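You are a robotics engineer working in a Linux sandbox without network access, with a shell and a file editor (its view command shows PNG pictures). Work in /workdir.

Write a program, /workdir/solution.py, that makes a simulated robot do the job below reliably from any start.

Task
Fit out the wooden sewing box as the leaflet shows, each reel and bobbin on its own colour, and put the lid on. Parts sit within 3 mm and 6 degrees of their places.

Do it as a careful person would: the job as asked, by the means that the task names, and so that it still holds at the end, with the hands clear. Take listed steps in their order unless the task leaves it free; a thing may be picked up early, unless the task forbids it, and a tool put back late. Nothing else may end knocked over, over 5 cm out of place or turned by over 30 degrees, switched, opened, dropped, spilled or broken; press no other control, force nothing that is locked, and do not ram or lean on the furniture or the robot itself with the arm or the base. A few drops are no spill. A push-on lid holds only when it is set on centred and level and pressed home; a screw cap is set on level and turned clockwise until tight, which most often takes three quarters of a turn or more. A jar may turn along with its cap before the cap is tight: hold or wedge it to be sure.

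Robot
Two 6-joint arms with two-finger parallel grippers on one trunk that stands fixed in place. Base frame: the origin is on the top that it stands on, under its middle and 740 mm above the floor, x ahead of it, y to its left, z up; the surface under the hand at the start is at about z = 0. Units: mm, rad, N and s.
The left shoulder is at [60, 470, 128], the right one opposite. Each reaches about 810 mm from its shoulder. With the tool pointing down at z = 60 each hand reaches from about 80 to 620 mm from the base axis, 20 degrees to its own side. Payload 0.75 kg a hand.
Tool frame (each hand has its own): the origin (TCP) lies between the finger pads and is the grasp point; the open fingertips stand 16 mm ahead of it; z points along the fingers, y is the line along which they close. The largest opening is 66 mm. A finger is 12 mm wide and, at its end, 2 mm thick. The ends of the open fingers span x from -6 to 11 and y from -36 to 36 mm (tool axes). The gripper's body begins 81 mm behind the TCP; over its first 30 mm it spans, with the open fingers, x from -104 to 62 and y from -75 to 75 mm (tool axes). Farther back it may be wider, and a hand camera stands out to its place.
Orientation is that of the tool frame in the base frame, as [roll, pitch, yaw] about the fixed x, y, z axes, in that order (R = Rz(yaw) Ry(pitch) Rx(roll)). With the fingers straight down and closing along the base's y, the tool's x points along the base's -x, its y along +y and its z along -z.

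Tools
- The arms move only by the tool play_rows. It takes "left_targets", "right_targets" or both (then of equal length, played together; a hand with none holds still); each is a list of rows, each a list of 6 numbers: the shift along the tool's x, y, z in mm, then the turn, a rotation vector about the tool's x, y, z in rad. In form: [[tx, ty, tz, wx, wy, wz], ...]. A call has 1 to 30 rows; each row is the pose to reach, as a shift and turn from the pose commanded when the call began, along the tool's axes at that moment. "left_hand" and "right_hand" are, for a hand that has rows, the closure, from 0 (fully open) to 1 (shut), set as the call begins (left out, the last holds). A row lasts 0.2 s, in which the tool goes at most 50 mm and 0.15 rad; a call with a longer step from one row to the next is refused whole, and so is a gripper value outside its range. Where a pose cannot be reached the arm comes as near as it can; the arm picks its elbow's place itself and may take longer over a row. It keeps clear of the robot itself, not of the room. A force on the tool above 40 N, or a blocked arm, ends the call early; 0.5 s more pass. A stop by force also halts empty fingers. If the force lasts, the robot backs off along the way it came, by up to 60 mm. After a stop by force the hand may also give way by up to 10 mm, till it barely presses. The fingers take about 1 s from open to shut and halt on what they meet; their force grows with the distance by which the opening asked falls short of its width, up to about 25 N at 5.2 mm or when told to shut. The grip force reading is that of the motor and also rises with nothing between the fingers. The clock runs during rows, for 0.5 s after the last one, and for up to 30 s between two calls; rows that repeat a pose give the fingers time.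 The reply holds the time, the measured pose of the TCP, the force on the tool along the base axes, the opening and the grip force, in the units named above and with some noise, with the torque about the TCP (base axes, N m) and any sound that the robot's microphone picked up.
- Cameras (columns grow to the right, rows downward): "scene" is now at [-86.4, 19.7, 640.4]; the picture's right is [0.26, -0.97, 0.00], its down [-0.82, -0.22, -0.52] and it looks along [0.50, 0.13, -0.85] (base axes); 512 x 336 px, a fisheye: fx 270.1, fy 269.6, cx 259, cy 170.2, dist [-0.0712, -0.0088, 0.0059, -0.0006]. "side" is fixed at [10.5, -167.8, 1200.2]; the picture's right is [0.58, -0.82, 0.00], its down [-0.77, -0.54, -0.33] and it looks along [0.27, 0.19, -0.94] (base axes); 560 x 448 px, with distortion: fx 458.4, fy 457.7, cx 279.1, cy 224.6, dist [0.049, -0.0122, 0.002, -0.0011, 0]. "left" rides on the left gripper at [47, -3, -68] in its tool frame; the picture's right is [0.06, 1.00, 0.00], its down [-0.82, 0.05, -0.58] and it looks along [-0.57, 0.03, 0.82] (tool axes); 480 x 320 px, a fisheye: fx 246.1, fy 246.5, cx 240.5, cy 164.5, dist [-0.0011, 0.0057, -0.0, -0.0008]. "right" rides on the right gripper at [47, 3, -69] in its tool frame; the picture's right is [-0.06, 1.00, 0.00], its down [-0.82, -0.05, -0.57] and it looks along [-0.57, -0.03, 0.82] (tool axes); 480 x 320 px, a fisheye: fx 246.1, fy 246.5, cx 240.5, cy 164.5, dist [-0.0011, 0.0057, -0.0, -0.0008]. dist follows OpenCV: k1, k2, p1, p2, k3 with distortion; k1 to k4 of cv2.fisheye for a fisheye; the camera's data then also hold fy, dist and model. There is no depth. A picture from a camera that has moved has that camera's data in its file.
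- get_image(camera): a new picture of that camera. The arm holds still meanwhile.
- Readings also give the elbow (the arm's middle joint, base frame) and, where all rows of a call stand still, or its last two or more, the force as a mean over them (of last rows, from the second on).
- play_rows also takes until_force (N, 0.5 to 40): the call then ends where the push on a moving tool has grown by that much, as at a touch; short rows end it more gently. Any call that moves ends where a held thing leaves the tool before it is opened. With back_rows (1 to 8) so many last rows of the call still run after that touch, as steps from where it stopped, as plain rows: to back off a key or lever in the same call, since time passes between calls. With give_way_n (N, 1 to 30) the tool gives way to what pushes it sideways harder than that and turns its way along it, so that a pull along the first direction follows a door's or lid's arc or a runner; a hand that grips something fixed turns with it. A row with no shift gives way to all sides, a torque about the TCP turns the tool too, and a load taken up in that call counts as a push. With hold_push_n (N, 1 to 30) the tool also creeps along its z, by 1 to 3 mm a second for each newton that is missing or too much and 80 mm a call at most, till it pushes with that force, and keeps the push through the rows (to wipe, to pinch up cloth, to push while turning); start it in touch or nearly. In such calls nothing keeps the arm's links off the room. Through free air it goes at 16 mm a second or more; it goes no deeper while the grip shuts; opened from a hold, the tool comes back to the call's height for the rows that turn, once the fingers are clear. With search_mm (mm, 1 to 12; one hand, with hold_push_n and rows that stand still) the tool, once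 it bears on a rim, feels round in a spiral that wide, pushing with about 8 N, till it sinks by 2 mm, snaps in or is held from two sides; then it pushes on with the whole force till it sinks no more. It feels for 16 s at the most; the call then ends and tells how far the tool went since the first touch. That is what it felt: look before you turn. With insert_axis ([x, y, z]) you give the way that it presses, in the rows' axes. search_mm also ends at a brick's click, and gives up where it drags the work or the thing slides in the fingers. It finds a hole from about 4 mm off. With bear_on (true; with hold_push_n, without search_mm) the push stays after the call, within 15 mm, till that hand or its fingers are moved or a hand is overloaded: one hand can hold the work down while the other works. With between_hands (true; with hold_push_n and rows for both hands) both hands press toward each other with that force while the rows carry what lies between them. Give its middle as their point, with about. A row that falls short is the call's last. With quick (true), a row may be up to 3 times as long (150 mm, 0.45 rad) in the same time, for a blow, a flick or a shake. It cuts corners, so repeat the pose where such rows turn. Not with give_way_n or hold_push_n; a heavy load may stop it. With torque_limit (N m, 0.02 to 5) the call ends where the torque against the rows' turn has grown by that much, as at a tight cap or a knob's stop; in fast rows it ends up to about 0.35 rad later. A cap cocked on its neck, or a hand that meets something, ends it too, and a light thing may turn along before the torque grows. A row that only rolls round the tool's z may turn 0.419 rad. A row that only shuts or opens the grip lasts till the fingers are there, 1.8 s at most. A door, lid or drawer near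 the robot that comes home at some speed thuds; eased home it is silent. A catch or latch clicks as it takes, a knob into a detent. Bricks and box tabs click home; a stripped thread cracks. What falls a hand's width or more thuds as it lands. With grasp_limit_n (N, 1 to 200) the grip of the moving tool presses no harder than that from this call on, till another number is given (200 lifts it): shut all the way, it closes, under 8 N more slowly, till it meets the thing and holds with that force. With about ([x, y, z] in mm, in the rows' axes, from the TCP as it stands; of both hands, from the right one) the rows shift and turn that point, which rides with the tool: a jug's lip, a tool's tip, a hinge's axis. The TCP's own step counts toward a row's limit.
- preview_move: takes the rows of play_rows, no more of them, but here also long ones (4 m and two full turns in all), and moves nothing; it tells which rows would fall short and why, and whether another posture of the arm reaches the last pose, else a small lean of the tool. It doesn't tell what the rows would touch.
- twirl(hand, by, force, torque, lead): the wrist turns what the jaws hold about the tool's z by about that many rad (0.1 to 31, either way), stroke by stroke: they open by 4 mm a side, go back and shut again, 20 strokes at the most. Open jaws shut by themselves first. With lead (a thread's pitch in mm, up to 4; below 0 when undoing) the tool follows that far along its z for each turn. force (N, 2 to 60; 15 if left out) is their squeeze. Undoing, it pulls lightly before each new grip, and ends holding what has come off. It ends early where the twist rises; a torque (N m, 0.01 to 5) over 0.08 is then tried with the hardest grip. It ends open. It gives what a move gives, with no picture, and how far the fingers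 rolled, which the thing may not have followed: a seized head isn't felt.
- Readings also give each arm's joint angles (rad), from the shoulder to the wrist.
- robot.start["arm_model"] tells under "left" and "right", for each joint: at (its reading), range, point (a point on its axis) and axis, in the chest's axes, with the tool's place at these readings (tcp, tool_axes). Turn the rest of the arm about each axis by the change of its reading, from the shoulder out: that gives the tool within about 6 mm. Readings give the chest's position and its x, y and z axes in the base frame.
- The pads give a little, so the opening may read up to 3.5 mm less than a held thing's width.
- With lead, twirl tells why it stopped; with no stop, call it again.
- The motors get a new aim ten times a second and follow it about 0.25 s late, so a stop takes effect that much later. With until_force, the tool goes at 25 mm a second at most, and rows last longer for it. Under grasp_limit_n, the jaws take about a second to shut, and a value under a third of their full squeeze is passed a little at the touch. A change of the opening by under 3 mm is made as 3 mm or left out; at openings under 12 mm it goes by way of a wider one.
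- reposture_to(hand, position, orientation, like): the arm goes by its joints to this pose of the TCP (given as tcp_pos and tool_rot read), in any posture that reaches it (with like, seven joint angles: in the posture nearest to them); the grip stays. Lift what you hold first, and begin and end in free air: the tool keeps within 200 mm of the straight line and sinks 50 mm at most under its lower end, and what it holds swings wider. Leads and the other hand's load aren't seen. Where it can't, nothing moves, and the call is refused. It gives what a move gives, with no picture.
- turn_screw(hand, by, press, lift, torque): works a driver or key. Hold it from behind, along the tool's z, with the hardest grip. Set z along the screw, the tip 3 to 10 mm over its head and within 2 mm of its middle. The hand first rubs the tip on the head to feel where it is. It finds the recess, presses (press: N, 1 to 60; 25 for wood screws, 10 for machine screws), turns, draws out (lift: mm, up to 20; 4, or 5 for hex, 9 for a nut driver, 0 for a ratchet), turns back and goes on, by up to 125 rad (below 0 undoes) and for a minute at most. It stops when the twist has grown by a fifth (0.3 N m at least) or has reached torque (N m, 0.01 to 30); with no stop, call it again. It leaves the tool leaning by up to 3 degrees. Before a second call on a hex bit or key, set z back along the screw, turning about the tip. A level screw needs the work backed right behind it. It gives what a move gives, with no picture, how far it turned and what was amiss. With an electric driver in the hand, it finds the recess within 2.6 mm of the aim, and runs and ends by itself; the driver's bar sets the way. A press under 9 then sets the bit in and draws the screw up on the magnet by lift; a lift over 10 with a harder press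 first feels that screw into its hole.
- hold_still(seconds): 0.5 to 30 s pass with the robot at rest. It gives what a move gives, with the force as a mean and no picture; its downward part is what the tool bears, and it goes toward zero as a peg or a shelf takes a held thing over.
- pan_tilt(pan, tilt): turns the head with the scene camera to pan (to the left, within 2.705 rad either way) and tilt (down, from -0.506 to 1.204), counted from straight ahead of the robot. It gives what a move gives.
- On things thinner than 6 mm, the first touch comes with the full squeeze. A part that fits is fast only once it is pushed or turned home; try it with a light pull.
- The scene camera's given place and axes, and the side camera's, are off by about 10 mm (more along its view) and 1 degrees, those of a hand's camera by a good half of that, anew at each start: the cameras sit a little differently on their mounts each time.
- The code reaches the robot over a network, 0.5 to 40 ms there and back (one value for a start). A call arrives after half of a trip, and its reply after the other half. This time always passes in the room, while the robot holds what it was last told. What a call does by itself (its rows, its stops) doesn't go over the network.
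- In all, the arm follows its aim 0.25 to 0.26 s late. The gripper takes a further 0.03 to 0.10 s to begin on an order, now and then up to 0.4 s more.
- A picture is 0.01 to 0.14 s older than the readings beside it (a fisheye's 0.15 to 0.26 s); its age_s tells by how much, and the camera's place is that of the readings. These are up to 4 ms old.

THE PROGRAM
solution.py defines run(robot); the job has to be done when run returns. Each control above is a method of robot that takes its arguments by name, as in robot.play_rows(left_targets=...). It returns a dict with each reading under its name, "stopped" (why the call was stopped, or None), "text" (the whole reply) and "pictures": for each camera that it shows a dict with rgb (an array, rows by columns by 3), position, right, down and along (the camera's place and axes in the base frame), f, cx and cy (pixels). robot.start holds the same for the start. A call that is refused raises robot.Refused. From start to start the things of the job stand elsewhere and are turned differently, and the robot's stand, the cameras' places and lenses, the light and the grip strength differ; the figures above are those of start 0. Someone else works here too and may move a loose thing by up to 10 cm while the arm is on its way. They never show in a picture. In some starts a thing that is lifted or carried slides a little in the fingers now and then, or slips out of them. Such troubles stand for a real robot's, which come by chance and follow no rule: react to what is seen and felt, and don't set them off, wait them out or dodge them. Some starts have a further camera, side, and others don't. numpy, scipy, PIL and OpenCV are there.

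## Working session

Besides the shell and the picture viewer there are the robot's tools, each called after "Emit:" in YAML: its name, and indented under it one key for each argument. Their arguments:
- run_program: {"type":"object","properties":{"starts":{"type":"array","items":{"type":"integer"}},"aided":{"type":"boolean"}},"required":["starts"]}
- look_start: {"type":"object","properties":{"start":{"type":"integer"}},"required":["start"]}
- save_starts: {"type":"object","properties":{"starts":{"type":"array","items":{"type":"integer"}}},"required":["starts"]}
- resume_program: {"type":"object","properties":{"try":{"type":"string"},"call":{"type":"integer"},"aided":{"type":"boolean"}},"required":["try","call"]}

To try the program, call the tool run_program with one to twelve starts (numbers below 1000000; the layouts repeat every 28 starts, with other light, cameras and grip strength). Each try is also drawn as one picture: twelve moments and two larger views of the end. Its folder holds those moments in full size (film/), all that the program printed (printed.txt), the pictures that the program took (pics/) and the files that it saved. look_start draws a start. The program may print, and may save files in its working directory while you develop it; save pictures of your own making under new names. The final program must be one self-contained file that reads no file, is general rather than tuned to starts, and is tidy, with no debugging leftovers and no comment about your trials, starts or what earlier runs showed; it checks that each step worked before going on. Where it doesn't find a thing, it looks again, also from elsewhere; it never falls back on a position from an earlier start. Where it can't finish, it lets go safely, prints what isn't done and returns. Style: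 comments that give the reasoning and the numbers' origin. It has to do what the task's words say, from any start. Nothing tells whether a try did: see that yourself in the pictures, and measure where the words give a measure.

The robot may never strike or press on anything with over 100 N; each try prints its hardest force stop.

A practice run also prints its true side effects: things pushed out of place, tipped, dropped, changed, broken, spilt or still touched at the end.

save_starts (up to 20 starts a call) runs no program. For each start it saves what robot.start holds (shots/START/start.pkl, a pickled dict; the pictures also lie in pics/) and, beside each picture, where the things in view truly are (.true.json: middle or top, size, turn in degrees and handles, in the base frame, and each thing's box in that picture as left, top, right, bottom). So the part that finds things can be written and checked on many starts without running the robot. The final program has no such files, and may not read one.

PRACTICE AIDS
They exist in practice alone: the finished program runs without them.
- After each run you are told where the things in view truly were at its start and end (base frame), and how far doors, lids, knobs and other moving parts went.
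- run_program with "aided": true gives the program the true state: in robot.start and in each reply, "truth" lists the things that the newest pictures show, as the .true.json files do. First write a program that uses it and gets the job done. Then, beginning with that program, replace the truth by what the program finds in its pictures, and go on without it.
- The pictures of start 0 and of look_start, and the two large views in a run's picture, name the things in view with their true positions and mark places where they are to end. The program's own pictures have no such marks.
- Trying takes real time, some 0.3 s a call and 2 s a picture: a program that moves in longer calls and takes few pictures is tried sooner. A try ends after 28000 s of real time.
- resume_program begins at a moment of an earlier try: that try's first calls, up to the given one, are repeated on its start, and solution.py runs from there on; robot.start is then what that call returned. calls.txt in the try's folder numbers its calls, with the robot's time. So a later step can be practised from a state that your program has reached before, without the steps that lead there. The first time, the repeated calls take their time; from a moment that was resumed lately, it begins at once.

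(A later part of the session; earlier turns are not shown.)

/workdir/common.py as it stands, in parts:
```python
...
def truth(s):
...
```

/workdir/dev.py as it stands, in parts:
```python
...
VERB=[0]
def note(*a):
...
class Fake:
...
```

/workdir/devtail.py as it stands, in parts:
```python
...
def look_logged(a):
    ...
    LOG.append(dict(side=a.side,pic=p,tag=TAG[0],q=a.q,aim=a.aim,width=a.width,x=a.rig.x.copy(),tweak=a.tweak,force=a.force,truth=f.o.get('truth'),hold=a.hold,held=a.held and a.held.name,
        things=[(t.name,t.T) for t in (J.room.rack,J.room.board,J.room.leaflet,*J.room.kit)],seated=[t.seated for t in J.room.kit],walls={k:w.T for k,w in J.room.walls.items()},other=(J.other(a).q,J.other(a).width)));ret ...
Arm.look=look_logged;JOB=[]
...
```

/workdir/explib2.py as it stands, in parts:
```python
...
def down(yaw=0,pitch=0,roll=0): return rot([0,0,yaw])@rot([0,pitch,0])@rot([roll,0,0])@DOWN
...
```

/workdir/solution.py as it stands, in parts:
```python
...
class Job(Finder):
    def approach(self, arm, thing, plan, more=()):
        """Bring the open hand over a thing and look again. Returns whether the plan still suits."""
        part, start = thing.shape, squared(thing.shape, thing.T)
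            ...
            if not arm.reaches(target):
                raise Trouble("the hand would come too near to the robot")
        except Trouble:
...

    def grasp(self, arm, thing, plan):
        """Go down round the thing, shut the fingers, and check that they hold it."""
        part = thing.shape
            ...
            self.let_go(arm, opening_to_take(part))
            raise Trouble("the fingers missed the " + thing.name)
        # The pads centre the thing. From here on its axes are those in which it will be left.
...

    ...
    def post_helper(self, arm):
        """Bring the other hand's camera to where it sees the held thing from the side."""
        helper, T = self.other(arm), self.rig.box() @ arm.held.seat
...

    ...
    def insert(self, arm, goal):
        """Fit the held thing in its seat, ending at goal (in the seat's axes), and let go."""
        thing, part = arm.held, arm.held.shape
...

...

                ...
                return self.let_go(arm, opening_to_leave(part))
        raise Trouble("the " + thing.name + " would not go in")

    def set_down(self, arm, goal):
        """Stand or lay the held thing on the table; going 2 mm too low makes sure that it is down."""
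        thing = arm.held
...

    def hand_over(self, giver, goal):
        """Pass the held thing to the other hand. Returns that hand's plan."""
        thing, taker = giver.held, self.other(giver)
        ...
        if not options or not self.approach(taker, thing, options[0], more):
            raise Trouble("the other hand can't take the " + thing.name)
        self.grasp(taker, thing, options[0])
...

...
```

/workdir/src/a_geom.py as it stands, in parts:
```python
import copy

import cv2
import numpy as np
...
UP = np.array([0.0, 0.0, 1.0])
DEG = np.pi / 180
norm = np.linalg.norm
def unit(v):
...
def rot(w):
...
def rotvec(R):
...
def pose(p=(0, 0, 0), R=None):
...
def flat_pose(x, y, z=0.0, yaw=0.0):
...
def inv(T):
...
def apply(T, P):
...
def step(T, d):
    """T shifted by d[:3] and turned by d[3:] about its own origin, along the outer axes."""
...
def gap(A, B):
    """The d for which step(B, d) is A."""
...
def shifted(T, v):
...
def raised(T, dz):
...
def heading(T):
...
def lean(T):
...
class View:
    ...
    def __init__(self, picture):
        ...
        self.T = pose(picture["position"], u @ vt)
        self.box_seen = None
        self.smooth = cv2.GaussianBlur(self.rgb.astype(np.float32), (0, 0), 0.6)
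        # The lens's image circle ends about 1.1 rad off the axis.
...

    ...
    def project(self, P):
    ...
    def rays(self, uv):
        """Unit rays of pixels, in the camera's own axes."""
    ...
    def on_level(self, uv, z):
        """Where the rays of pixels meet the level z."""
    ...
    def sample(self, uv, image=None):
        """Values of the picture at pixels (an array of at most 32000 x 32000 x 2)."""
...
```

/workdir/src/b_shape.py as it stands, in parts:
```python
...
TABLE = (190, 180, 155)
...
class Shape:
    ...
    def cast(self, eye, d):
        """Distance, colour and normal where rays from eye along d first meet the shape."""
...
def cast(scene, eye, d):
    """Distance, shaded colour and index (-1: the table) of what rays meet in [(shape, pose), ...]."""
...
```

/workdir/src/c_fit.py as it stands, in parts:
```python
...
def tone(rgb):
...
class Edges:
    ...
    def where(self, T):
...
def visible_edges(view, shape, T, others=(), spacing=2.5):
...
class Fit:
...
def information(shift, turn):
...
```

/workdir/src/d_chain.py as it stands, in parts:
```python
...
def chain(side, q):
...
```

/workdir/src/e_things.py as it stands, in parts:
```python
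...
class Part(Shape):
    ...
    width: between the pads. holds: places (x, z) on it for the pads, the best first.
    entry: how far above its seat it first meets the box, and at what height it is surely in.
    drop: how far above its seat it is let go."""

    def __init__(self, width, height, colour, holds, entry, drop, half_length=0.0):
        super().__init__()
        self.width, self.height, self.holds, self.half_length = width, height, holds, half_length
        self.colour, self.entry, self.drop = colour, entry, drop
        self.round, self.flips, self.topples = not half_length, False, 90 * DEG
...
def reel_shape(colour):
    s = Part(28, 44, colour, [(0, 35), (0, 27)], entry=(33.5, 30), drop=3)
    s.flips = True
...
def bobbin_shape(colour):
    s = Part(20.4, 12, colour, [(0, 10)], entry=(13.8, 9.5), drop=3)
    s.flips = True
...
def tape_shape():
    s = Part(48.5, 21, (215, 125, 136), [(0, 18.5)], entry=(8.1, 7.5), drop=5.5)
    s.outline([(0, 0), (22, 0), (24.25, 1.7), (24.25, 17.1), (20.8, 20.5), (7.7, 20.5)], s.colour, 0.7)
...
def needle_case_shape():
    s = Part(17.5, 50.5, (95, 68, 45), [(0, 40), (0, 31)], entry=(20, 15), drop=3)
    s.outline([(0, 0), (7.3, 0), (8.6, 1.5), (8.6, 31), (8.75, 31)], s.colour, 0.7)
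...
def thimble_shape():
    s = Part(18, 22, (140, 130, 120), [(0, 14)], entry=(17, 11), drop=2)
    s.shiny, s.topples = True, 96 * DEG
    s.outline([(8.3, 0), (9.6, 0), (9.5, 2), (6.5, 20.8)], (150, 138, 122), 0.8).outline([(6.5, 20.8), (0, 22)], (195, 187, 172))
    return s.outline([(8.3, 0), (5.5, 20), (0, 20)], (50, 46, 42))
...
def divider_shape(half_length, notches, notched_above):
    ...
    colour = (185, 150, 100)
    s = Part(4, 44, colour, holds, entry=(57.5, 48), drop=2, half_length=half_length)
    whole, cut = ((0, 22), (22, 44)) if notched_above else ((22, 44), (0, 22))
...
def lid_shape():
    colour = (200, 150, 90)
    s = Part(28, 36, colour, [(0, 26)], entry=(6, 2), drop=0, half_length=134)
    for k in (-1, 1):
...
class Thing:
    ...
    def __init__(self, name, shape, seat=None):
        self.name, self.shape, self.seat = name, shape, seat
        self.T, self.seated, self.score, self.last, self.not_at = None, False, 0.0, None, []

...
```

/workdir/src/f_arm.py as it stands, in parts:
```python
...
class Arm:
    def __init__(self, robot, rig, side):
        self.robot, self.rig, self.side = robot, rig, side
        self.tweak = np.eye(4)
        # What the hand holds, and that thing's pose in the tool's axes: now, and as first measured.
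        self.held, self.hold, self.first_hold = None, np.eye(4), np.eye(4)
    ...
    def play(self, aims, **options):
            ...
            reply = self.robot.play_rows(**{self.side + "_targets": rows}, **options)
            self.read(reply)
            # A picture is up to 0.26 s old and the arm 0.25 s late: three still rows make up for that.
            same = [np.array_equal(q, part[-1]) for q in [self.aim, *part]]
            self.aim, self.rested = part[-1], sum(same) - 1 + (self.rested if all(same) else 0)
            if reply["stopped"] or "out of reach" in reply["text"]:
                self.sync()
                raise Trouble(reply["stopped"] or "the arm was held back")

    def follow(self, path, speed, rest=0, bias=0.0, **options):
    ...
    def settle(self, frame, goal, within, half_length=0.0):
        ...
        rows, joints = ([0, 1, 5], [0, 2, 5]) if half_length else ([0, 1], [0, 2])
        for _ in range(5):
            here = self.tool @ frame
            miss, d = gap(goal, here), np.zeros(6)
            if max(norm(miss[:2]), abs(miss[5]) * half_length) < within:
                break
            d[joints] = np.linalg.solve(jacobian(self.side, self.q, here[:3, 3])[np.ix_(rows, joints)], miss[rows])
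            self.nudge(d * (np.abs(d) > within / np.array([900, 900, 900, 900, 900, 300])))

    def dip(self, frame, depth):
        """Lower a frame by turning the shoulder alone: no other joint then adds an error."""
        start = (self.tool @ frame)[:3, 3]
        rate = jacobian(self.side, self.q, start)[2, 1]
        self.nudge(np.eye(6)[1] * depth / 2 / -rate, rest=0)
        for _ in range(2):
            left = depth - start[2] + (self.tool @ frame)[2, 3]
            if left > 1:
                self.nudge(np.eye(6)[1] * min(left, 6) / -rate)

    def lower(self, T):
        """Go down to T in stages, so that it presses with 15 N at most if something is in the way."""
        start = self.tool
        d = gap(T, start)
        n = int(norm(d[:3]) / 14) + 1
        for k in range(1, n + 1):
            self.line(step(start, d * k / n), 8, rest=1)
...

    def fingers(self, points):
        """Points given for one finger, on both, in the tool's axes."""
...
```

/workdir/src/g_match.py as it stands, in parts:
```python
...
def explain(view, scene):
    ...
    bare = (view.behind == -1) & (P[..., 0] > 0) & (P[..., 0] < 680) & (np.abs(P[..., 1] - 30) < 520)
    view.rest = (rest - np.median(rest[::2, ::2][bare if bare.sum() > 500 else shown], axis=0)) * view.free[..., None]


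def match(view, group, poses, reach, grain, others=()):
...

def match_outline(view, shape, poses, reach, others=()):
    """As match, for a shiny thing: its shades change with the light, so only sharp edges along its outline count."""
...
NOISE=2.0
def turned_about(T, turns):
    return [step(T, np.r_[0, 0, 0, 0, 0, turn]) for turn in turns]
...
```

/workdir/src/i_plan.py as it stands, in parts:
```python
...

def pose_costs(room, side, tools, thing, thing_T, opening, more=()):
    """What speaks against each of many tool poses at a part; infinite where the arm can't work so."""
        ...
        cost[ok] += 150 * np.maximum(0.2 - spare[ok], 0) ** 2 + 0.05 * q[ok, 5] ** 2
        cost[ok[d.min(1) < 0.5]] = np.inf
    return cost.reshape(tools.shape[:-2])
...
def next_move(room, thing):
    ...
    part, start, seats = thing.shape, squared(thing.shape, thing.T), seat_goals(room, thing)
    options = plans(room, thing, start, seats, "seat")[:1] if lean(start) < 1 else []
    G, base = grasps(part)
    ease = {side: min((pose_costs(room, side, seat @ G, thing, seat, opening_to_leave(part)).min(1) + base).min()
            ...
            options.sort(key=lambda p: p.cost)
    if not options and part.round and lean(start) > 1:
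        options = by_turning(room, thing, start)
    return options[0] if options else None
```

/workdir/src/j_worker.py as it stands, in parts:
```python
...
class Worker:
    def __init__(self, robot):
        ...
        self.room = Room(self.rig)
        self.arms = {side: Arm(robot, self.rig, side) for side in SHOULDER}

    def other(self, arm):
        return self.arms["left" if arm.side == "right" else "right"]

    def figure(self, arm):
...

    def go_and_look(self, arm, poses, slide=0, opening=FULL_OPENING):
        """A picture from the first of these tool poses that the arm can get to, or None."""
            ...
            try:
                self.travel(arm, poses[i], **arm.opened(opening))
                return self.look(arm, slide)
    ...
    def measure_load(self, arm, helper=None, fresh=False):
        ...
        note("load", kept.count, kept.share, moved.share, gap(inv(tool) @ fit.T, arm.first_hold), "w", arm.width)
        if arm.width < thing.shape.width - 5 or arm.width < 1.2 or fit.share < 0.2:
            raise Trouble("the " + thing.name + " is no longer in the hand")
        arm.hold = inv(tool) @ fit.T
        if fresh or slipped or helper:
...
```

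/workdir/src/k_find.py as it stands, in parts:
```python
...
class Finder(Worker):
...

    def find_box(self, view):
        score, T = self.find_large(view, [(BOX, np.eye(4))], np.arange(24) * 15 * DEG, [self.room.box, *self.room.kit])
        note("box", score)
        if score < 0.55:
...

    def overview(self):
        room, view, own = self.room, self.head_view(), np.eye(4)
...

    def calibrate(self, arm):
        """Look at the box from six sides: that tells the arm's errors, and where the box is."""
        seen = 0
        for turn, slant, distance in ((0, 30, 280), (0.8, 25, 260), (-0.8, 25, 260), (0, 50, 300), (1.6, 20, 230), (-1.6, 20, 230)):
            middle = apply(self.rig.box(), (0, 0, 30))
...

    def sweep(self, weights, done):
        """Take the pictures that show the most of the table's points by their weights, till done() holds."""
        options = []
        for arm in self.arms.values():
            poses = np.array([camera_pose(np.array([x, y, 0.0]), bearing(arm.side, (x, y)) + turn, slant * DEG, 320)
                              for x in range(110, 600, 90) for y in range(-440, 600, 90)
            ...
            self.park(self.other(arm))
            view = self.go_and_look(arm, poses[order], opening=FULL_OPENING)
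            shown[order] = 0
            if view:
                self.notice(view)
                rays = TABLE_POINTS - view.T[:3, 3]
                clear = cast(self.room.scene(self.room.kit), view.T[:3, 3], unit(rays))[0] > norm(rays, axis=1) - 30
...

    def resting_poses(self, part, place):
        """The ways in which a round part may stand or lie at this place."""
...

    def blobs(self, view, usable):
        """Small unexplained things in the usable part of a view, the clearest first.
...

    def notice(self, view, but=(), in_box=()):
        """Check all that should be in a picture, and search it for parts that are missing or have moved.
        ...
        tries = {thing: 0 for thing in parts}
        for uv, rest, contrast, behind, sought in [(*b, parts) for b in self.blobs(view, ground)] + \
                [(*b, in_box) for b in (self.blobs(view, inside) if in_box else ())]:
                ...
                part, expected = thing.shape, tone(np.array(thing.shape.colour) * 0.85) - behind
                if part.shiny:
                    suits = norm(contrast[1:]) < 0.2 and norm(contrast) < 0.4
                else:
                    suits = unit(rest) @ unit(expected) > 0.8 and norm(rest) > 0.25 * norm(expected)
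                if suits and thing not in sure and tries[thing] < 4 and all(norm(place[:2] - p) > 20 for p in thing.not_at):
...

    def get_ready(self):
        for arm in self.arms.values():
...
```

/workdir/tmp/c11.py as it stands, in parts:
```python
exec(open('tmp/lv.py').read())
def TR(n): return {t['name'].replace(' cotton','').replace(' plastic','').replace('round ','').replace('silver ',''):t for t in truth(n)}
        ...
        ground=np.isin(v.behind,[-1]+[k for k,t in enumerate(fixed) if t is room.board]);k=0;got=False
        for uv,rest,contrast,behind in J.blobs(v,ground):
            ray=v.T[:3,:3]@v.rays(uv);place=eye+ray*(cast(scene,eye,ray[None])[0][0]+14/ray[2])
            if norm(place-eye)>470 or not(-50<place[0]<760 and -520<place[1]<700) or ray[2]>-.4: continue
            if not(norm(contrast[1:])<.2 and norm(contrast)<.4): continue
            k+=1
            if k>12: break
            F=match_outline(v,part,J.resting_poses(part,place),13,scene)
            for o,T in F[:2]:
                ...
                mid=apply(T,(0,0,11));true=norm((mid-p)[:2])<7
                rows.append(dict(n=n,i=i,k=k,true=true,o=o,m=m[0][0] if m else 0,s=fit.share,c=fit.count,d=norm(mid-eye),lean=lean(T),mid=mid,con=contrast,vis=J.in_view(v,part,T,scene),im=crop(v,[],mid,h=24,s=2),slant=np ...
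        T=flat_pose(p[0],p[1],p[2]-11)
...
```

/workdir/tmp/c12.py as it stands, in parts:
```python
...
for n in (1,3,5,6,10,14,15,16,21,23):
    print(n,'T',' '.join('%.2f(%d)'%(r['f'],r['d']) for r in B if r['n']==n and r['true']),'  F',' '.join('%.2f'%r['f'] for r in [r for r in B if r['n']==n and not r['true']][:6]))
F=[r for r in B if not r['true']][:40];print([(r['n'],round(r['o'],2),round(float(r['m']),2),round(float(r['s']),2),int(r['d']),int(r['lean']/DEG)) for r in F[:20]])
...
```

View /workdir/tmp/o.png

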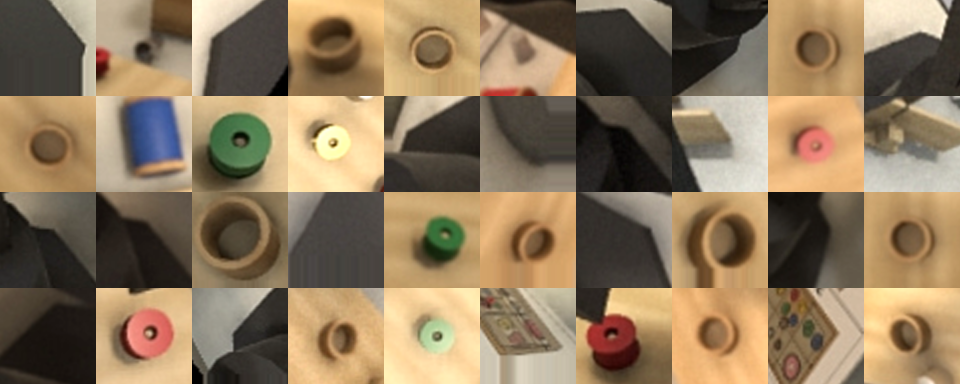

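```bash
cd /workdir; python - <<'E'
p='src/g_match.py';s=open(p).read()
a=s.index('def match_outline(');b=s.index('def turned_about(')
s=s[:a]+'''def sharp_edges(view):
    """For each pixel, how clearly a sharp edge passes (0 to 1), as a complex number with twice its angle.

    Doubling makes dark-to-light and light-to-dark alike; what counts as clear is set by the picture's grain."""
    if view.sharp is None:
        light = np.log(view.smooth.sum(2) + 36)
        light = cv2.GaussianBlur(light, (0, 0), 0.7) - cv2.GaussianBlur(light, (0, 0), 2.2)
        slope = cv2.Sobel(light, -1, 1, 0) + 1j * cv2.Sobel(light, -1, 0, 1)
        view.sharp = slope ** 2 / (np.abs(slope) ** 2 + (2 * np.median(np.abs(slope[view.free]))) ** 2) * view.free
    return view.sharp


def match_outline(view, shape, poses, reach, others=()):
    """As match, for a shiny thing: its shades change with the light, so only its outline counts."""
    found = []
    for T in poses:
        edges, middle = visible_edges(view, shape, T, others, 1.5), apply(T, (0, 0, shape.height / 2))
        if len(edges) < 20:
            continue
        uv, _, across = edges.where(T)
        play = int(reach * view.f / norm(middle - view.T[:3, 3]))
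        slides = np.mgrid[-play:play + 1, -play:play + 1].reshape(2, -1).T
        col, row = (np.round(uv).astype(int) + slides[:, None]).T
        score = ((across @ (1, -1j)) ** 2 @ sharp_edges(view)[row.clip(0, view.h - 1), col.clip(0, view.w - 1)]).real
        place = view.on_level(view.project(middle) + slides[score.argmax()], middle[2])
        found.append((score.max() / len(uv), shifted(T, place - middle)))
    return sorted(found, key=lambda f: -f[0])


def grown(mask, pixels):
    return cv2.dilate(mask.astype(np.uint8), cv2.getStructuringElement(cv2.MORPH_ELLIPSE, (2 * pixels + 1,) * 2)) > 0


def peaks(strength, apart, least):
    """The rows and columns of a picture's peaks, the highest first."""
    rows, cols = np.nonzero((strength == cv2.dilate(strength, np.ones((int(apart) | 1,) * 2))) & (strength > least))
    order = np.argsort(-strength[rows, cols])
    return rows[order], cols[order]


def blobs(view, usable):
    """Small things in the usable part of an explained view that the drawing lacks, the clearest first.

    Gives their pixels, how they differ from the drawing, and the drawing's tone."""
    weight = (~grown(~(usable & view.free), 2)).astype(np.float32)
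    # The difference of two blurs keeps things of a part's size, and drops wide shadows.
    size = np.clip(900 / view.T[2, 3], 2.5, 6)
    near, wide = (cv2.GaussianBlur(view.rest * weight[..., None], (0, 0), s)
                  / (cv2.GaussianBlur(weight, (0, 0), s) + 0.05)[..., None] for s in (size, 4 * size))
    rows, cols = peaks(norm((near - wide) * (2, 1, 1), axis=2).astype(np.float32) * weight, 5 * size, 0.07)
    return zip(np.c_[cols, rows].astype(float), near[rows, cols], view.drawn[rows, cols])


def glints(view, usable):
    """Pixels of an explained view round which lie sharp edges that the drawing lacks, the clearest first."""
    drawn = grown(norm(cv2.morphologyEx(view.drawn, cv2.MORPH_GRADIENT, np.ones((3, 3))), axis=2) > 0.06, 2)
    # The robot's own parts are black, under a third as bright as the table.
    black = grown(~grown(view.rest[..., 0] + view.drawn[..., 0] > tone(np.array(TABLE) / 3)[0], 5), 10)
    weight = (usable & ~drawn & ~black & ~grown(~view.free, 3)).astype(np.float32)
    size, sharp = np.clip(1500 / view.T[2, 3], 4, 10), sharp_edges(view) * weight
    # A thing's outline runs all ways; what runs one way only is a long edge or the wood's grain.
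    all_ways, real, imaginary = (cv2.GaussianBlur(np.float32(a), (0, 0), size) for a in (np.abs(sharp) ** 3, sharp.real, sharp.imag))
    rows, cols = peaks(all_ways - 0.5 * np.hypot(real, imaginary), 4 * size, 0.05)
    return np.c_[cols, rows].astype(float)


'''+s[b:]
s=s.replace('''    view.rest = (rest - np.median(rest[::2, ::2][bare if bare.sum() > 500 else shown], axis=0)) * view.free[..., None]
''','''    view.rest = (rest - np.median(rest[::2, ::2][bare if bare.sum() > 500 else shown], axis=0)) * view.free[..., None]
    view.behind = view.behind.repeat(2, 0).repeat(2, 1)
''')
open(p,'w').write(s)
p='src/a_geom.py';s=open(p).read()
s=s.replace("        self.box_seen = None\n","        self.box_seen = self.sharp = None\n")
open(p,'w').write(s)
p='src/k_find.py';s=open(p).read()
a=s.index('    def blobs(');b=s.index('    def notice(')
s=s[:a]+s[b:]
s=s.replace("for uv, rest, contrast, behind, sought in","for uv, rest, behind, sought in").replace("self.blobs(","blobs(")
s=s.replace('''                if part.shiny:
                    suits = norm(contrast[1:]) < 0.2 and norm(contrast) < 0.4
                else:
                    suits = unit''','''                suits = not part.shiny and unit''')
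open(p,'w').write(s)
s=open('tmp/c11.py').read()
s=s.replace("for uv,rest,contrast,behind in J.blobs(v,ground):","contrast=0\n        for uv in glints(v,ground):").replace("            if not(norm(contrast[1:])<.2 and norm(contrast)<.4): continue\n","").replace("k>12","k>8").replace("place),13,","place),15,")
open('tmp/c11.py','w').write(s)
s=open('tmp/c12.py').read()
s=s.replace("'%.2f(%d)'%(r['f'],r['d'])","'%.2f(%d,%d)'%(r['f'],r['d'],r['k'])")
open('tmp/c12.py','w').write(s)
E
(./py tmp/c11.py 1 3 5 6 10 > tmp/a.txt 2>&1 &  ./py tmp/c11.py 14 15 16 21 23 > tmp/b.txt 2>&1; wait); cat tmp/a.txt tmp/b.txt | tr '\n' ';';./py tmp/c12.py | sed 's/np.float[0-9]*//g'
```

```text
3 14 missed at 318 4;3 29 missed at 309 2;21 29 missed at 401 9;21 30 missed at 193 4;1 T 0.79(203,1) 0.79(467,1) 0.78(208,1) 0.77(200,1) 0.76(313,1) 0.75(326,1) 0.72(301,1) 0.70(420,1) 0.67(271,1)   F 0.64 0.63 0.62 0.61 0.57 0.56
3 T 0.62(201,1) 0.55(435,1) 0.53(422,1) 0.48(196,1) 0.42(200,1)   F 0.62 0.62 0.61 0.58 0.57 0.56
5 T 0.85(204,1) 0.84(298,1) 0.84(203,2) 0.84(384,1) 0.75(342,1) 0.70(200,1)   F 0.61 0.61 0.59 0.57 0.56 0.55
6 T 0.84(408,1) 0.72(197,1) 0.71(310,1) 0.59(201,1) 0.55(285,1) 0.49(198,6)   F 0.63 0.56 0.56 0.55 0.55 0.54
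10 T 0.81(241,1) 0.77(283,1) 0.76(212,1) 0.74(318,1) 0.72(378,1) 0.72(466,1) 0.71(231,1) 0.71(188,1) 0.70(196,1) 0.68(350,2) 0.59(341,1) 0.58(201,1) 0.50(191,1)   F 0.60 0.59 0.58 0.58 0.56 0.56
14 T 0.84(207,1) 0.83(272,1) 0.83(309,2) 0.73(306,1) 0.67(240,1) 0.67(224,2) 0.66(200,1) 0.64(238,1) 0.60(404,6)   F 0.70 0.69 0.61 0.60 0.60 0.59
15 T 0.87(261,1) 0.86(402,1) 0.82(211,1) 0.82(474,1) 0.78(433,1) 0.78(202,1) 0.77(228,1) 0.74(302,1) 0.71(341,1) 0.67(288,1) 0.66(205,1) 0.55(204,1)   F 0.65 0.60 0.59 0.58 0.58 0.57
16 T 0.83(291,1) 0.79(204,1) 0.78(307,1) 0.77(198,1) 0.76(405,2) 0.75(200,3) 0.73(224,1) 0.68(311,2) 0.66(272,2) 0.66(318,1)   F 0.57 0.57 0.56 0.55 0.54 0.53
21 T 0.77(195,1) 0.56(321,1) 0.52(336,1) 0.43(322,1) 0.36(193,1)   F 0.72 0.71 0.64 0.64 0.58 0.57
23 T 0.79(311,1) 0.72(305,1) 0.63(188,1) 0.62(189,1) 0.55(186,1)   F 0.61 0.58 0.57 0.56 0.55 0.53
[(21, (0.76), 0.64, 0.78, 439, 96), (21, (0.58), 0.79, 0.8, 405, 96), (14, (0.66), 0.65, 0.89, 163, 96), (14, (0.76), 0.5, 0.92, 188, 96), (15, (0.66), 0.56, 0.81, 228, 96), (1, (0.69), 0.54, 0.75, 179, 96), (21, (0.66), 0.5, 0.88, 247, 96), (21, (0.51), 0.78, 0.62, 214, 96), (1, (0.66), 0.47, 0.87, 387, 96), (6, (0.38), 0.72, 0.93, 345, 96), (3, (0.53), 0.56, 0.92, 305, 96), (3, (0.5), 0.6, 0.87, 448, 96), (1, (0.6), 0.59, 0.69, 307, 0), (3, (0.7), 0.41, 0.85, 162, 20), (23, (0.59), 0.53, 0.81, 298, 96), (1, (0.47), 0.72, 0.67, 231, 96), (5, (0.74), 0.4, 0.76, 185, 96), (14, (0.67), 0.48, 0.75, 339, 0), (5, (0.66), 0.39, 0.94, 270, 96), (14, (0.63), 0.46, 0.83, 211, 96)]
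```

View /workdir/tmp/o.png

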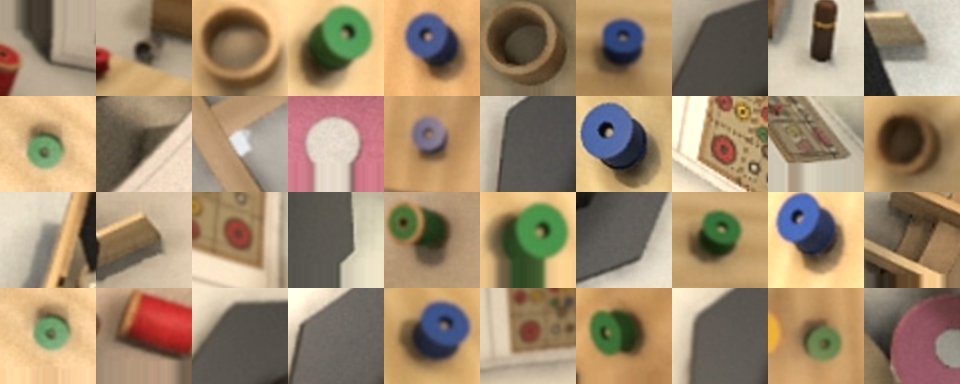

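```bash
cd /workdir; python - <<'E'
p='src/e_things.py';s=open(p).read()
s=s.replace("s.outline([(8.3, 0), (9.6, 0), (9.5, 2), (6.5, 20.8)], (150, 138, 122), 0.8).outline([(6.5, 20.8), (0, 22)], (195, 187, 172))","s.outline([(8.3, 0), (9.6, 0), (9.5, 2), (6.5, 20.8), (0, 22)], s.colour, 0.58)")
s=s.replace("Part(18, 22, (140, 130, 120),","Part(18, 22, (195, 185, 168),")
open(p,'w').write(s)
s=open('tmp/c11.py').read()
s=s.replace("                rows.append(","""                free=room.distances(mid[None,None],np.zeros(1),[th],[(room.feet,np.eye(4))])[0].min();uvm=v.project(mid);rr=4*v.f/norm(mid-eye);col=v.sample(uvm+np.mgrid[-1:2,-1:2].reshape(2,-1).T*rr,v.rest+v.drawn).mean(0)-tone(TABLE)
                rows.append(""").replace("rows.append(dict(","rows.append(dict(free=free,col=col,")
open('tmp/c11.py','w').write(s)
s=open('tmp/c12.py').read()
s=s.replace("best={}","print(np.percentile([r['col'] for r in R if r['true']],[0,3,50,97,100],axis=0).tolist(),np.percentile([r['free'] for r in R if r['true']],[0,3,10,50]));R=[r for r in R if r['free']>5 and norm(r['col'][1:])<.25];best={}")
open('tmp/c12.py','w').write(s)
E
(./py tmp/c11.py 1 3 5 6 10 > tmp/a.txt 2>&1 &  ./py tmp/c11.py 14 15 16 21 23 > tmp/b.txt 2>&1; wait); cat tmp/a.txt tmp/b.txt | tr '\n' ';';./py tmp/c12.py | sed 's/np.float[0-9]*//g'
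```

```text
3 14 missed at 318 4;3 29 missed at 309 2;21 30 missed at 193 4;[[-0.472906541824341, -0.05064572589471913, -0.09854897633194964], [-0.377019410133362, -0.037002600776031375, -0.07465736530721229], [-0.11460514068603533, 0.019971641153097387, 0.016309043765067643], [0.12967719793319682, 0.08843043804168724, 0.14710751950740772], [0.24952750205993635, 0.10299532711505913, 0.19436002373695332]] [3. 3. 9. 9.]
1 T 0.77(467,1) 0.76(203,1) 0.74(208,1) 0.73(313,1) 0.73(200,1) 0.71(326,1) 0.69(301,1) 0.68(420,1) 0.64(271,1)   F 0.54 0.49 0.44 0.43 0.43 0.42
3 T 0.61(201,1) 0.56(196,1) 0.55(435,1) 0.51(422,1) 0.42(200,1)   F 0.57 0.52 0.51 0.51 0.46 0.45
5 T 0.84(204,1) 0.83(203,2) 0.83(298,1) 0.82(384,1) 0.75(342,1) 0.70(200,1)   F 0.50 0.50 0.50 0.50 0.50 0.49
6 T 0.83(408,1) 0.71(197,1) 0.70(310,1) 0.59(201,1) 0.56(285,1) 0.50(198,6)   F 0.51 0.49 0.49 0.48 0.47 0.46
10 T 0.79(241,1) 0.75(283,1) 0.73(212,1) 0.71(466,1) 0.71(318,1) 0.69(378,1) 0.68(196,1) 0.68(231,1) 0.68(188,1) 0.65(350,2) 0.57(201,1) 0.56(341,1) 0.51(192,1)   F 0.54 0.53 0.53 0.50 0.49 0.46
14 T 0.80(301,2) 0.77(264,1) 0.72(306,1) 0.65(200,1) 0.65(240,1) 0.60(404,6)   F 0.47 0.47 0.45 0.43 0.43 0.43
15 T 0.85(261,1) 0.85(402,1) 0.81(211,1) 0.80(474,1) 0.77(202,1) 0.77(433,1) 0.76(228,1) 0.72(302,1) 0.70(341,1) 0.66(205,1) 0.66(288,1) 0.53(204,1)   F 0.52 0.48 0.45 0.45 0.43 0.40
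16 T 0.81(291,1) 0.76(204,1) 0.75(307,1) 0.74(198,1) 0.73(405,2) 0.72(200,3) 0.69(224,1) 0.65(272,2) 0.65(311,2) 0.63(318,1)   F 0.49 0.47 0.46 0.44 0.43 0.43
21 T 0.75(195,1) 0.67(403,1) 0.60(322,1) 0.52(321,1) 0.52(193,1) 0.49(336,1)   F 0.70 0.50 0.48 0.44 0.42 0.41
23 T 0.77(311,1) 0.71(305,1) 0.64(188,1) 0.61(189,1) 0.55(186,1)   F 0.52 0.48 0.44 0.43 0.42 0.42
[(21, (0.58), 0.78, 0.8, 405, 96), (3, (0.48), 0.52, 0.86, 458, 0), (10, (0.47), 0.49, 0.8, 334, 0), (1, (0.36), 0.66, 0.68, 472, 96), (10, (0.42), 0.61, 0.59, 367, 0), (10, (0.43), 0.5, 0.78, 401, 96), (23, (0.59), 0.5, 0.45, 395, 96), (15, (0.47), 0.42, 0.83, 325, 96), (3, (0.43), 0.45, 0.82, 438, 96), (6, (0.43), 0.44, 0.79, 469, 96), (3, (0.42), 0.54, 0.61, 164, 96), (3, (0.64), 0.17, 0.9, 204, 96), (10, (0.54), 0.32, 0.8, 279, 96), (5, (0.41), 0.58, 0.53, 212, 96), (5, (0.48), 0.44, 0.67, 314, 96), (5, (0.28), 0.64, 0.67, 314, 96), (5, (0.36), 0.53, 0.72, 440, 96), (5, (0.36), 0.58, 0.61, 221, 96), (21, (0.37), 0.59, 0.56, 222, 96), (6, (0.34), 0.63, 0.53, 283, 96)]
```

View /workdir/tmp/o.png

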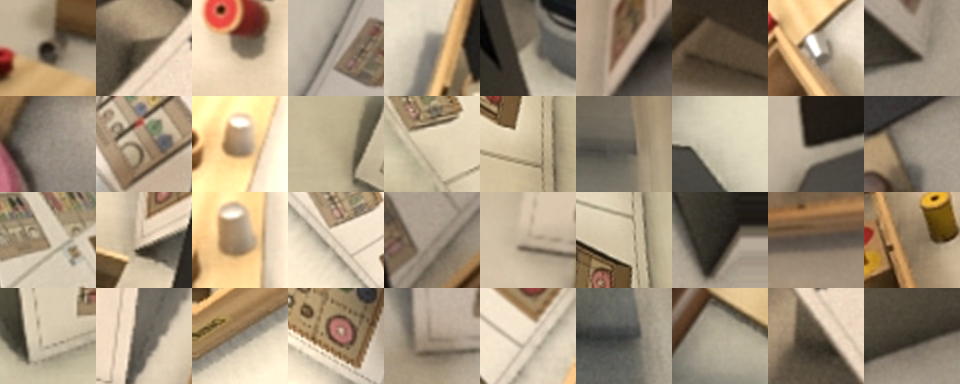

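```bash
cd /workdir; python - <<'E'
p='src/k_find.py';s=open(p).read()
a=s.index('    def resting_poses(');b=s.index('    def get_ready(')
s=s[:a]+'''    def resting_poses(self, thing, place):
        """The ways in which a round part may stand or lie at this place."""
        room, part, board = self.room, thing.shape, self.room.board.T
        under = room.scene([*room.kit[:-1], *room.walls.values()])
        level = 500 - np.median([cast(under, np.r_[place[:2] + d, 500], -UP[None])[0][0]
                                 for d in ((7, 0), (-4, 6), (-4, -6))])
        level = 8 if 8 < level < 26 and norm(place[:2] - room.box.T[:2, 3]) > 170 else level
        poses, seat = [flat_pose(*place[:2], level)], room.box.T @ thing.seat
        if norm(place[:2] - seat[:2, 3]) < 20:
            # Caught on the edge of its seat, it leans by about 0.16 rad.
            poses += [seat] + [raised(seat, 4) @ pose(R=rot((0.16 * np.cos(a), 0.16 * np.sin(a), 0))) for a in range(6)]
        if board is not None:
            # On the board a bobbin sits on a collar; over its edge a part leans with one side on the table.
            local = apply(inv(board), place)[:2]
            inside = (104, 123) - np.abs(local)
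            if inside.min() > 0 and part.height < 15:
                poses.append(flat_pose(*place[:2], 15))
            for k in np.flatnonzero(np.abs(inside) < part.width / 2 + part.height / 4) if inside.min() > -part.width else ():
                axis = np.cross(UP, board[:3, k]) * np.sign(local[k])
                poses += [pose((*place[:2], 0.4 * part.width * tilt), rot(axis * tilt)) for tilt in (0.22, 0.36)]
                poses += [flat_pose(*place[:2], 8 - min(level, 8))]
        if part.width < 40:
            poses += [lying_pose(part, (*place[:2], level), k * np.pi / 6) for k in range(6 if part.flips else 12)]
        return poses

    def judge(self, view, thing, poses, reach, scene, count=2):
        """The best few of these poses for a part, slid by up to reach mm and fitted, with scores from 0 to 1."""
        part, judged = thing.shape, [(0.0, poses[0])]
        group, grain = [(part, np.eye(4))], np.clip(norm(poses[0][:3, 3] - view.T[:3, 3]) / view.f, part.width / 20, 2.5)
        found = match_outline(view, part, poses, reach, scene) if part.shiny else match(view, group, poses, reach, grain, scene)
        for likeness, T in found[:count]:
            if likeness > max(0.25, found[0][0] - 0.06 * count) and self.in_view(view, part, T, scene) > 0.6:
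                fit = Fit(lambda T: [visible_edges(view, part, T, scene, 1.5)], T, information((3, 3, 0.5), (0.06, 0.06, 0.1)), (3, 2))
                if part.shiny:
                    score = (likeness + sum(f[0] for f in match(view, group, [T], 1.5 * grain, grain, scene))) / 2
                else:
                    score = 0.65 * likeness + 0.35 * fit.share * min(1, fit.count / 25)
                judged.append((score, fit.T))
        return sorted(judged, key=lambda j: -j[0])

    def backdrop(self, view, but):
        """Explain a view by all but these things. Returns that scene, and where the table and the box show."""
        room, fixed = self.room, self.room.things(but)
        scene = [(t.shape, t.T) for t in fixed] + [(room.feet, np.eye(4)), *view.others]
        explain(view, scene)
        return (scene, np.isin(view.behind, [-1] + [i for i, t in enumerate(fixed) if t is room.board or t.shape is LID]),
                np.isin(view.behind, [i for i, t in enumerate(fixed) if t is room.box or t.seated]))

    def place_of(self, view, uv, scene):
        """Where the middle of a part seen at this pixel would be; None if that is too far off to tell."""
        eye, ray = view.T[:3, 3], view.T[:3, :3] @ view.rays(uv)
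        place = eye + ray * (cast(scene, eye, ray[None])[0][0] + 14 / min(ray[2], -0.1))
        near = norm(place - eye) < 470 and -50 < place[0] < 760 and -520 < place[1] < 700 and ray[2] < -0.4
        return place if near else None

    def confirm(self, view, thing, scene, others):
        """Whether the view shows a part where it was. One that it should show and doesn't is given up."""
        if self.in_view(view, thing.shape, thing.T, scene + others) < 0.85:
            return False
        score, T = self.judge(view, thing, [thing.T], 16, scene)[0]
        if score < thing.shape.clear:
            score, T = max((score, T), self.judge(view, thing, self.resting_poses(thing, thing.middle), 16, scene)[0], key=lambda j: j[0])
        note("check", thing.name, score, thing.score)
        if score > thing.shape.clear - 0.3:
            thing.T = T if score > thing.score - 0.1 else thing.T
            thing.score = min(0.9, max(score, thing.score) + 0.02)
        else:
            thing.score -= 0.2
            if thing.score < thing.shape.clear - 0.3:
                thing.lose()
        return score > thing.shape.clear

    def notice(self, view, but=(), in_box=()):
        """Check all that should be in a picture, and search it for parts that are missing or have moved.

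        Only the things in_box are sought in the box as well: its shadows would pass for the dull ones."""
        room, eye = self.room, view.T[:3, 3]
        for thing in (room.rack, room.board, room.leaflet, room.kit[-1]):
            if thing.T is not None and not thing.seated and thing not in but:
                self.check_large(view, thing)
        held = [arm.held for arm in self.arms.values()]
        parts = [t for t in room.kit if t.shape.round and not t.seated and t not in but and t not in held]
        scene, ground, inside = self.backdrop(view, parts)
        sure = [thing for thing in parts if thing.T is not None and self.confirm(
            view, thing, scene, [(t.shape, t.T) for t in parts if t.T is not None and t is not thing])]
        tries = {thing: 0 for thing in parts}
        for uv, rest, behind, sought in [(*b, parts) for b in blobs(view, ground)] + \\
                [(*b, in_box) for b in (blobs(view, inside) if in_box else ())]:
            place = self.place_of(view, uv, scene)
            if place is None or any(norm(np.cross(t.middle - eye, unit(place - eye))) < 0.6 * max(t.shape.width, t.shape.height)
                                    for t in parts if t.score > t.shape.clear):
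                continue
            offers = []
            for thing in [t for t in parts if t in sought and t not in sure and not t.shape.shiny and tries[t] < 4]:
                expected = tone(np.array(thing.shape.colour) * 0.85) - behind
                if unit(rest) @ unit(expected) > 0.8 and norm(rest) > 0.25 * norm(expected):
                    tries[thing] += 1
                    poses = self.resting_poses(thing, place)
                    offers.append((*self.judge(view, thing, poses, thing.shape.width / 2 + 4, scene)[0], thing))
            if offers and self.accept(*max(offers, key=lambda o: o[0]), parts):
                sure += [t for _, _, t in offers if t.score > t.shape.clear]
        for thing in [t for t in parts if t.shape.shiny and t not in sure]:
            scene, ground, inside = self.backdrop(view, [thing])
            places = [self.place_of(view, uv, scene) for uv in glints(view, ground | inside & (thing in in_box))]
            for place in [p for p in places if p is not None][:4]:
                score, T = self.judge(view, thing, self.resting_poses(thing, place), 15, scene)[0]
                middle = apply(T, (0, 0, thing.shape.height / 2))
                if room.distances(middle[None, None], np.zeros(1), [thing], [(room.feet, np.eye(4))]).min() > 2.5:
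                    self.accept(score, T, thing, ())

    def accept(self, score, T, thing, rivals):
        """Take T for a part's pose if it is the best so far; what else was thought to be there is not."""
        middle = apply(T, (0, 0, thing.shape.height / 2))
        if score < max(thing.shape.clear - 0.15, thing.score) or any(norm(middle - p) < 15 for p in thing.not_at):
            return False
        note("found", thing.name, score, middle.round(), lean(T))
        for rival in rivals:
            if rival.T is not None and norm(rival.middle - middle) < (rival.shape.width + thing.shape.width) * 0.42:
                rival.lose()
        thing.T, thing.score = T, score
        return True

    def close_views(self, point, distance=200, slant=38):
        """Pictures of a point from one side after another, each by the nearer arm if that can."""
        for turn in (0.9, -0.9, 0.0, 1.9, -1.9, np.pi):
            for arm in sorted(self.arms.values(), key=lambda a: norm(point - SHOULDER[a.side])):
                if not arm.held:
                    poses = [camera_pose(point, bearing(arm.side, point) + turn + aside, (slant + more) * DEG, distance + farther)
                             for farther in (0, 40, 90) for more in (0, -14, 12, -28) for aside in (0, 0.3, -0.3)]
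                    self.park(self.other(arm))
                    view = self.go_and_look(arm, poses)
                    if view:
                        yield view
                        break

    def study(self, thing):
        """Look at a round part from three sides and settle how it stands or lies, if it is there at all."""
        part, middle, views, guesses = thing.shape, thing.middle, [], []
        for view in self.close_views(middle):
            self.notice(view, [thing])
            scene = self.backdrop(view, [thing])[0]
            if self.in_view(view, part, thing.T, scene) > 0.7:
                views.append((view, scene))
                guesses += self.judge(view, thing, [thing.T, *self.resting_poses(thing, middle)], 16, scene, 3)
            if len(views) == 3:
                break
        if not views:
            return
        # A pose that is right in one picture only has the wrong height or lean: the others show it elsewhere.
        judged = max(([self.judge(view, thing, [T], 4, scene)[0] for view, scene in views]
                      for _, T in sorted(guesses, key=lambda g: -g[0])[:7]), key=lambda js: sum(j[0] for j in js))
        scores, T = np.array([j[0] for j in judged]) + 1e-6, judged[0][1]
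        note("study", thing.name, scores, lean(T), T[:3, 3])
        if scores.mean() < part.clear - 0.24:
            thing.not_at.append(middle)
            thing.lose()
        else:
            thing.T = step(T, np.average([gap(j[1], T) for j in judged], 0, scores ** 4))
            thing.score = max(scores.max(), part.clear + 0.05)

    def seek(self, thing):
        """Look for a thing: round its last place, in the box, then everywhere."""
        room = self.room
        if not thing.shape.round:
            return self.seek_large(thing)
        weights = [np.ones(len(TABLE_POINTS), np.float32)]
        if thing.last is not None:
            weights.insert(0, np.float32(np.exp(-0.5 * (norm((TABLE_POINTS - thing.last[:3, 3])[:, :2], axis=1) / 80) ** 2)))
        for weight in weights:
            self.sweep(weight, lambda: thing.T is not None, [thing] if thing.handled else ())
            if thing.T is None and thing.handled:
                for view in self.close_views(apply(room.box.T, (0, 0, 30)), 260, 18):
                    self.notice(view, in_box=[thing])
                    if thing.T is not None:
                        return
        if thing.T is None:
            thing.not_at.clear()

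    def seek_large(self, thing):
        """Look for the lid or a divider, first with the head and then from nearby."""
        room = self.room
        for arm in self.arms.values():
            self.park(arm)
        view = self.head_view()
        if thing.shape is LID:
            self.find_lid(view)
        else:
            self.find_rack(view)
        large = thing if thing.shape is LID else room.rack
        if large.T is not None:
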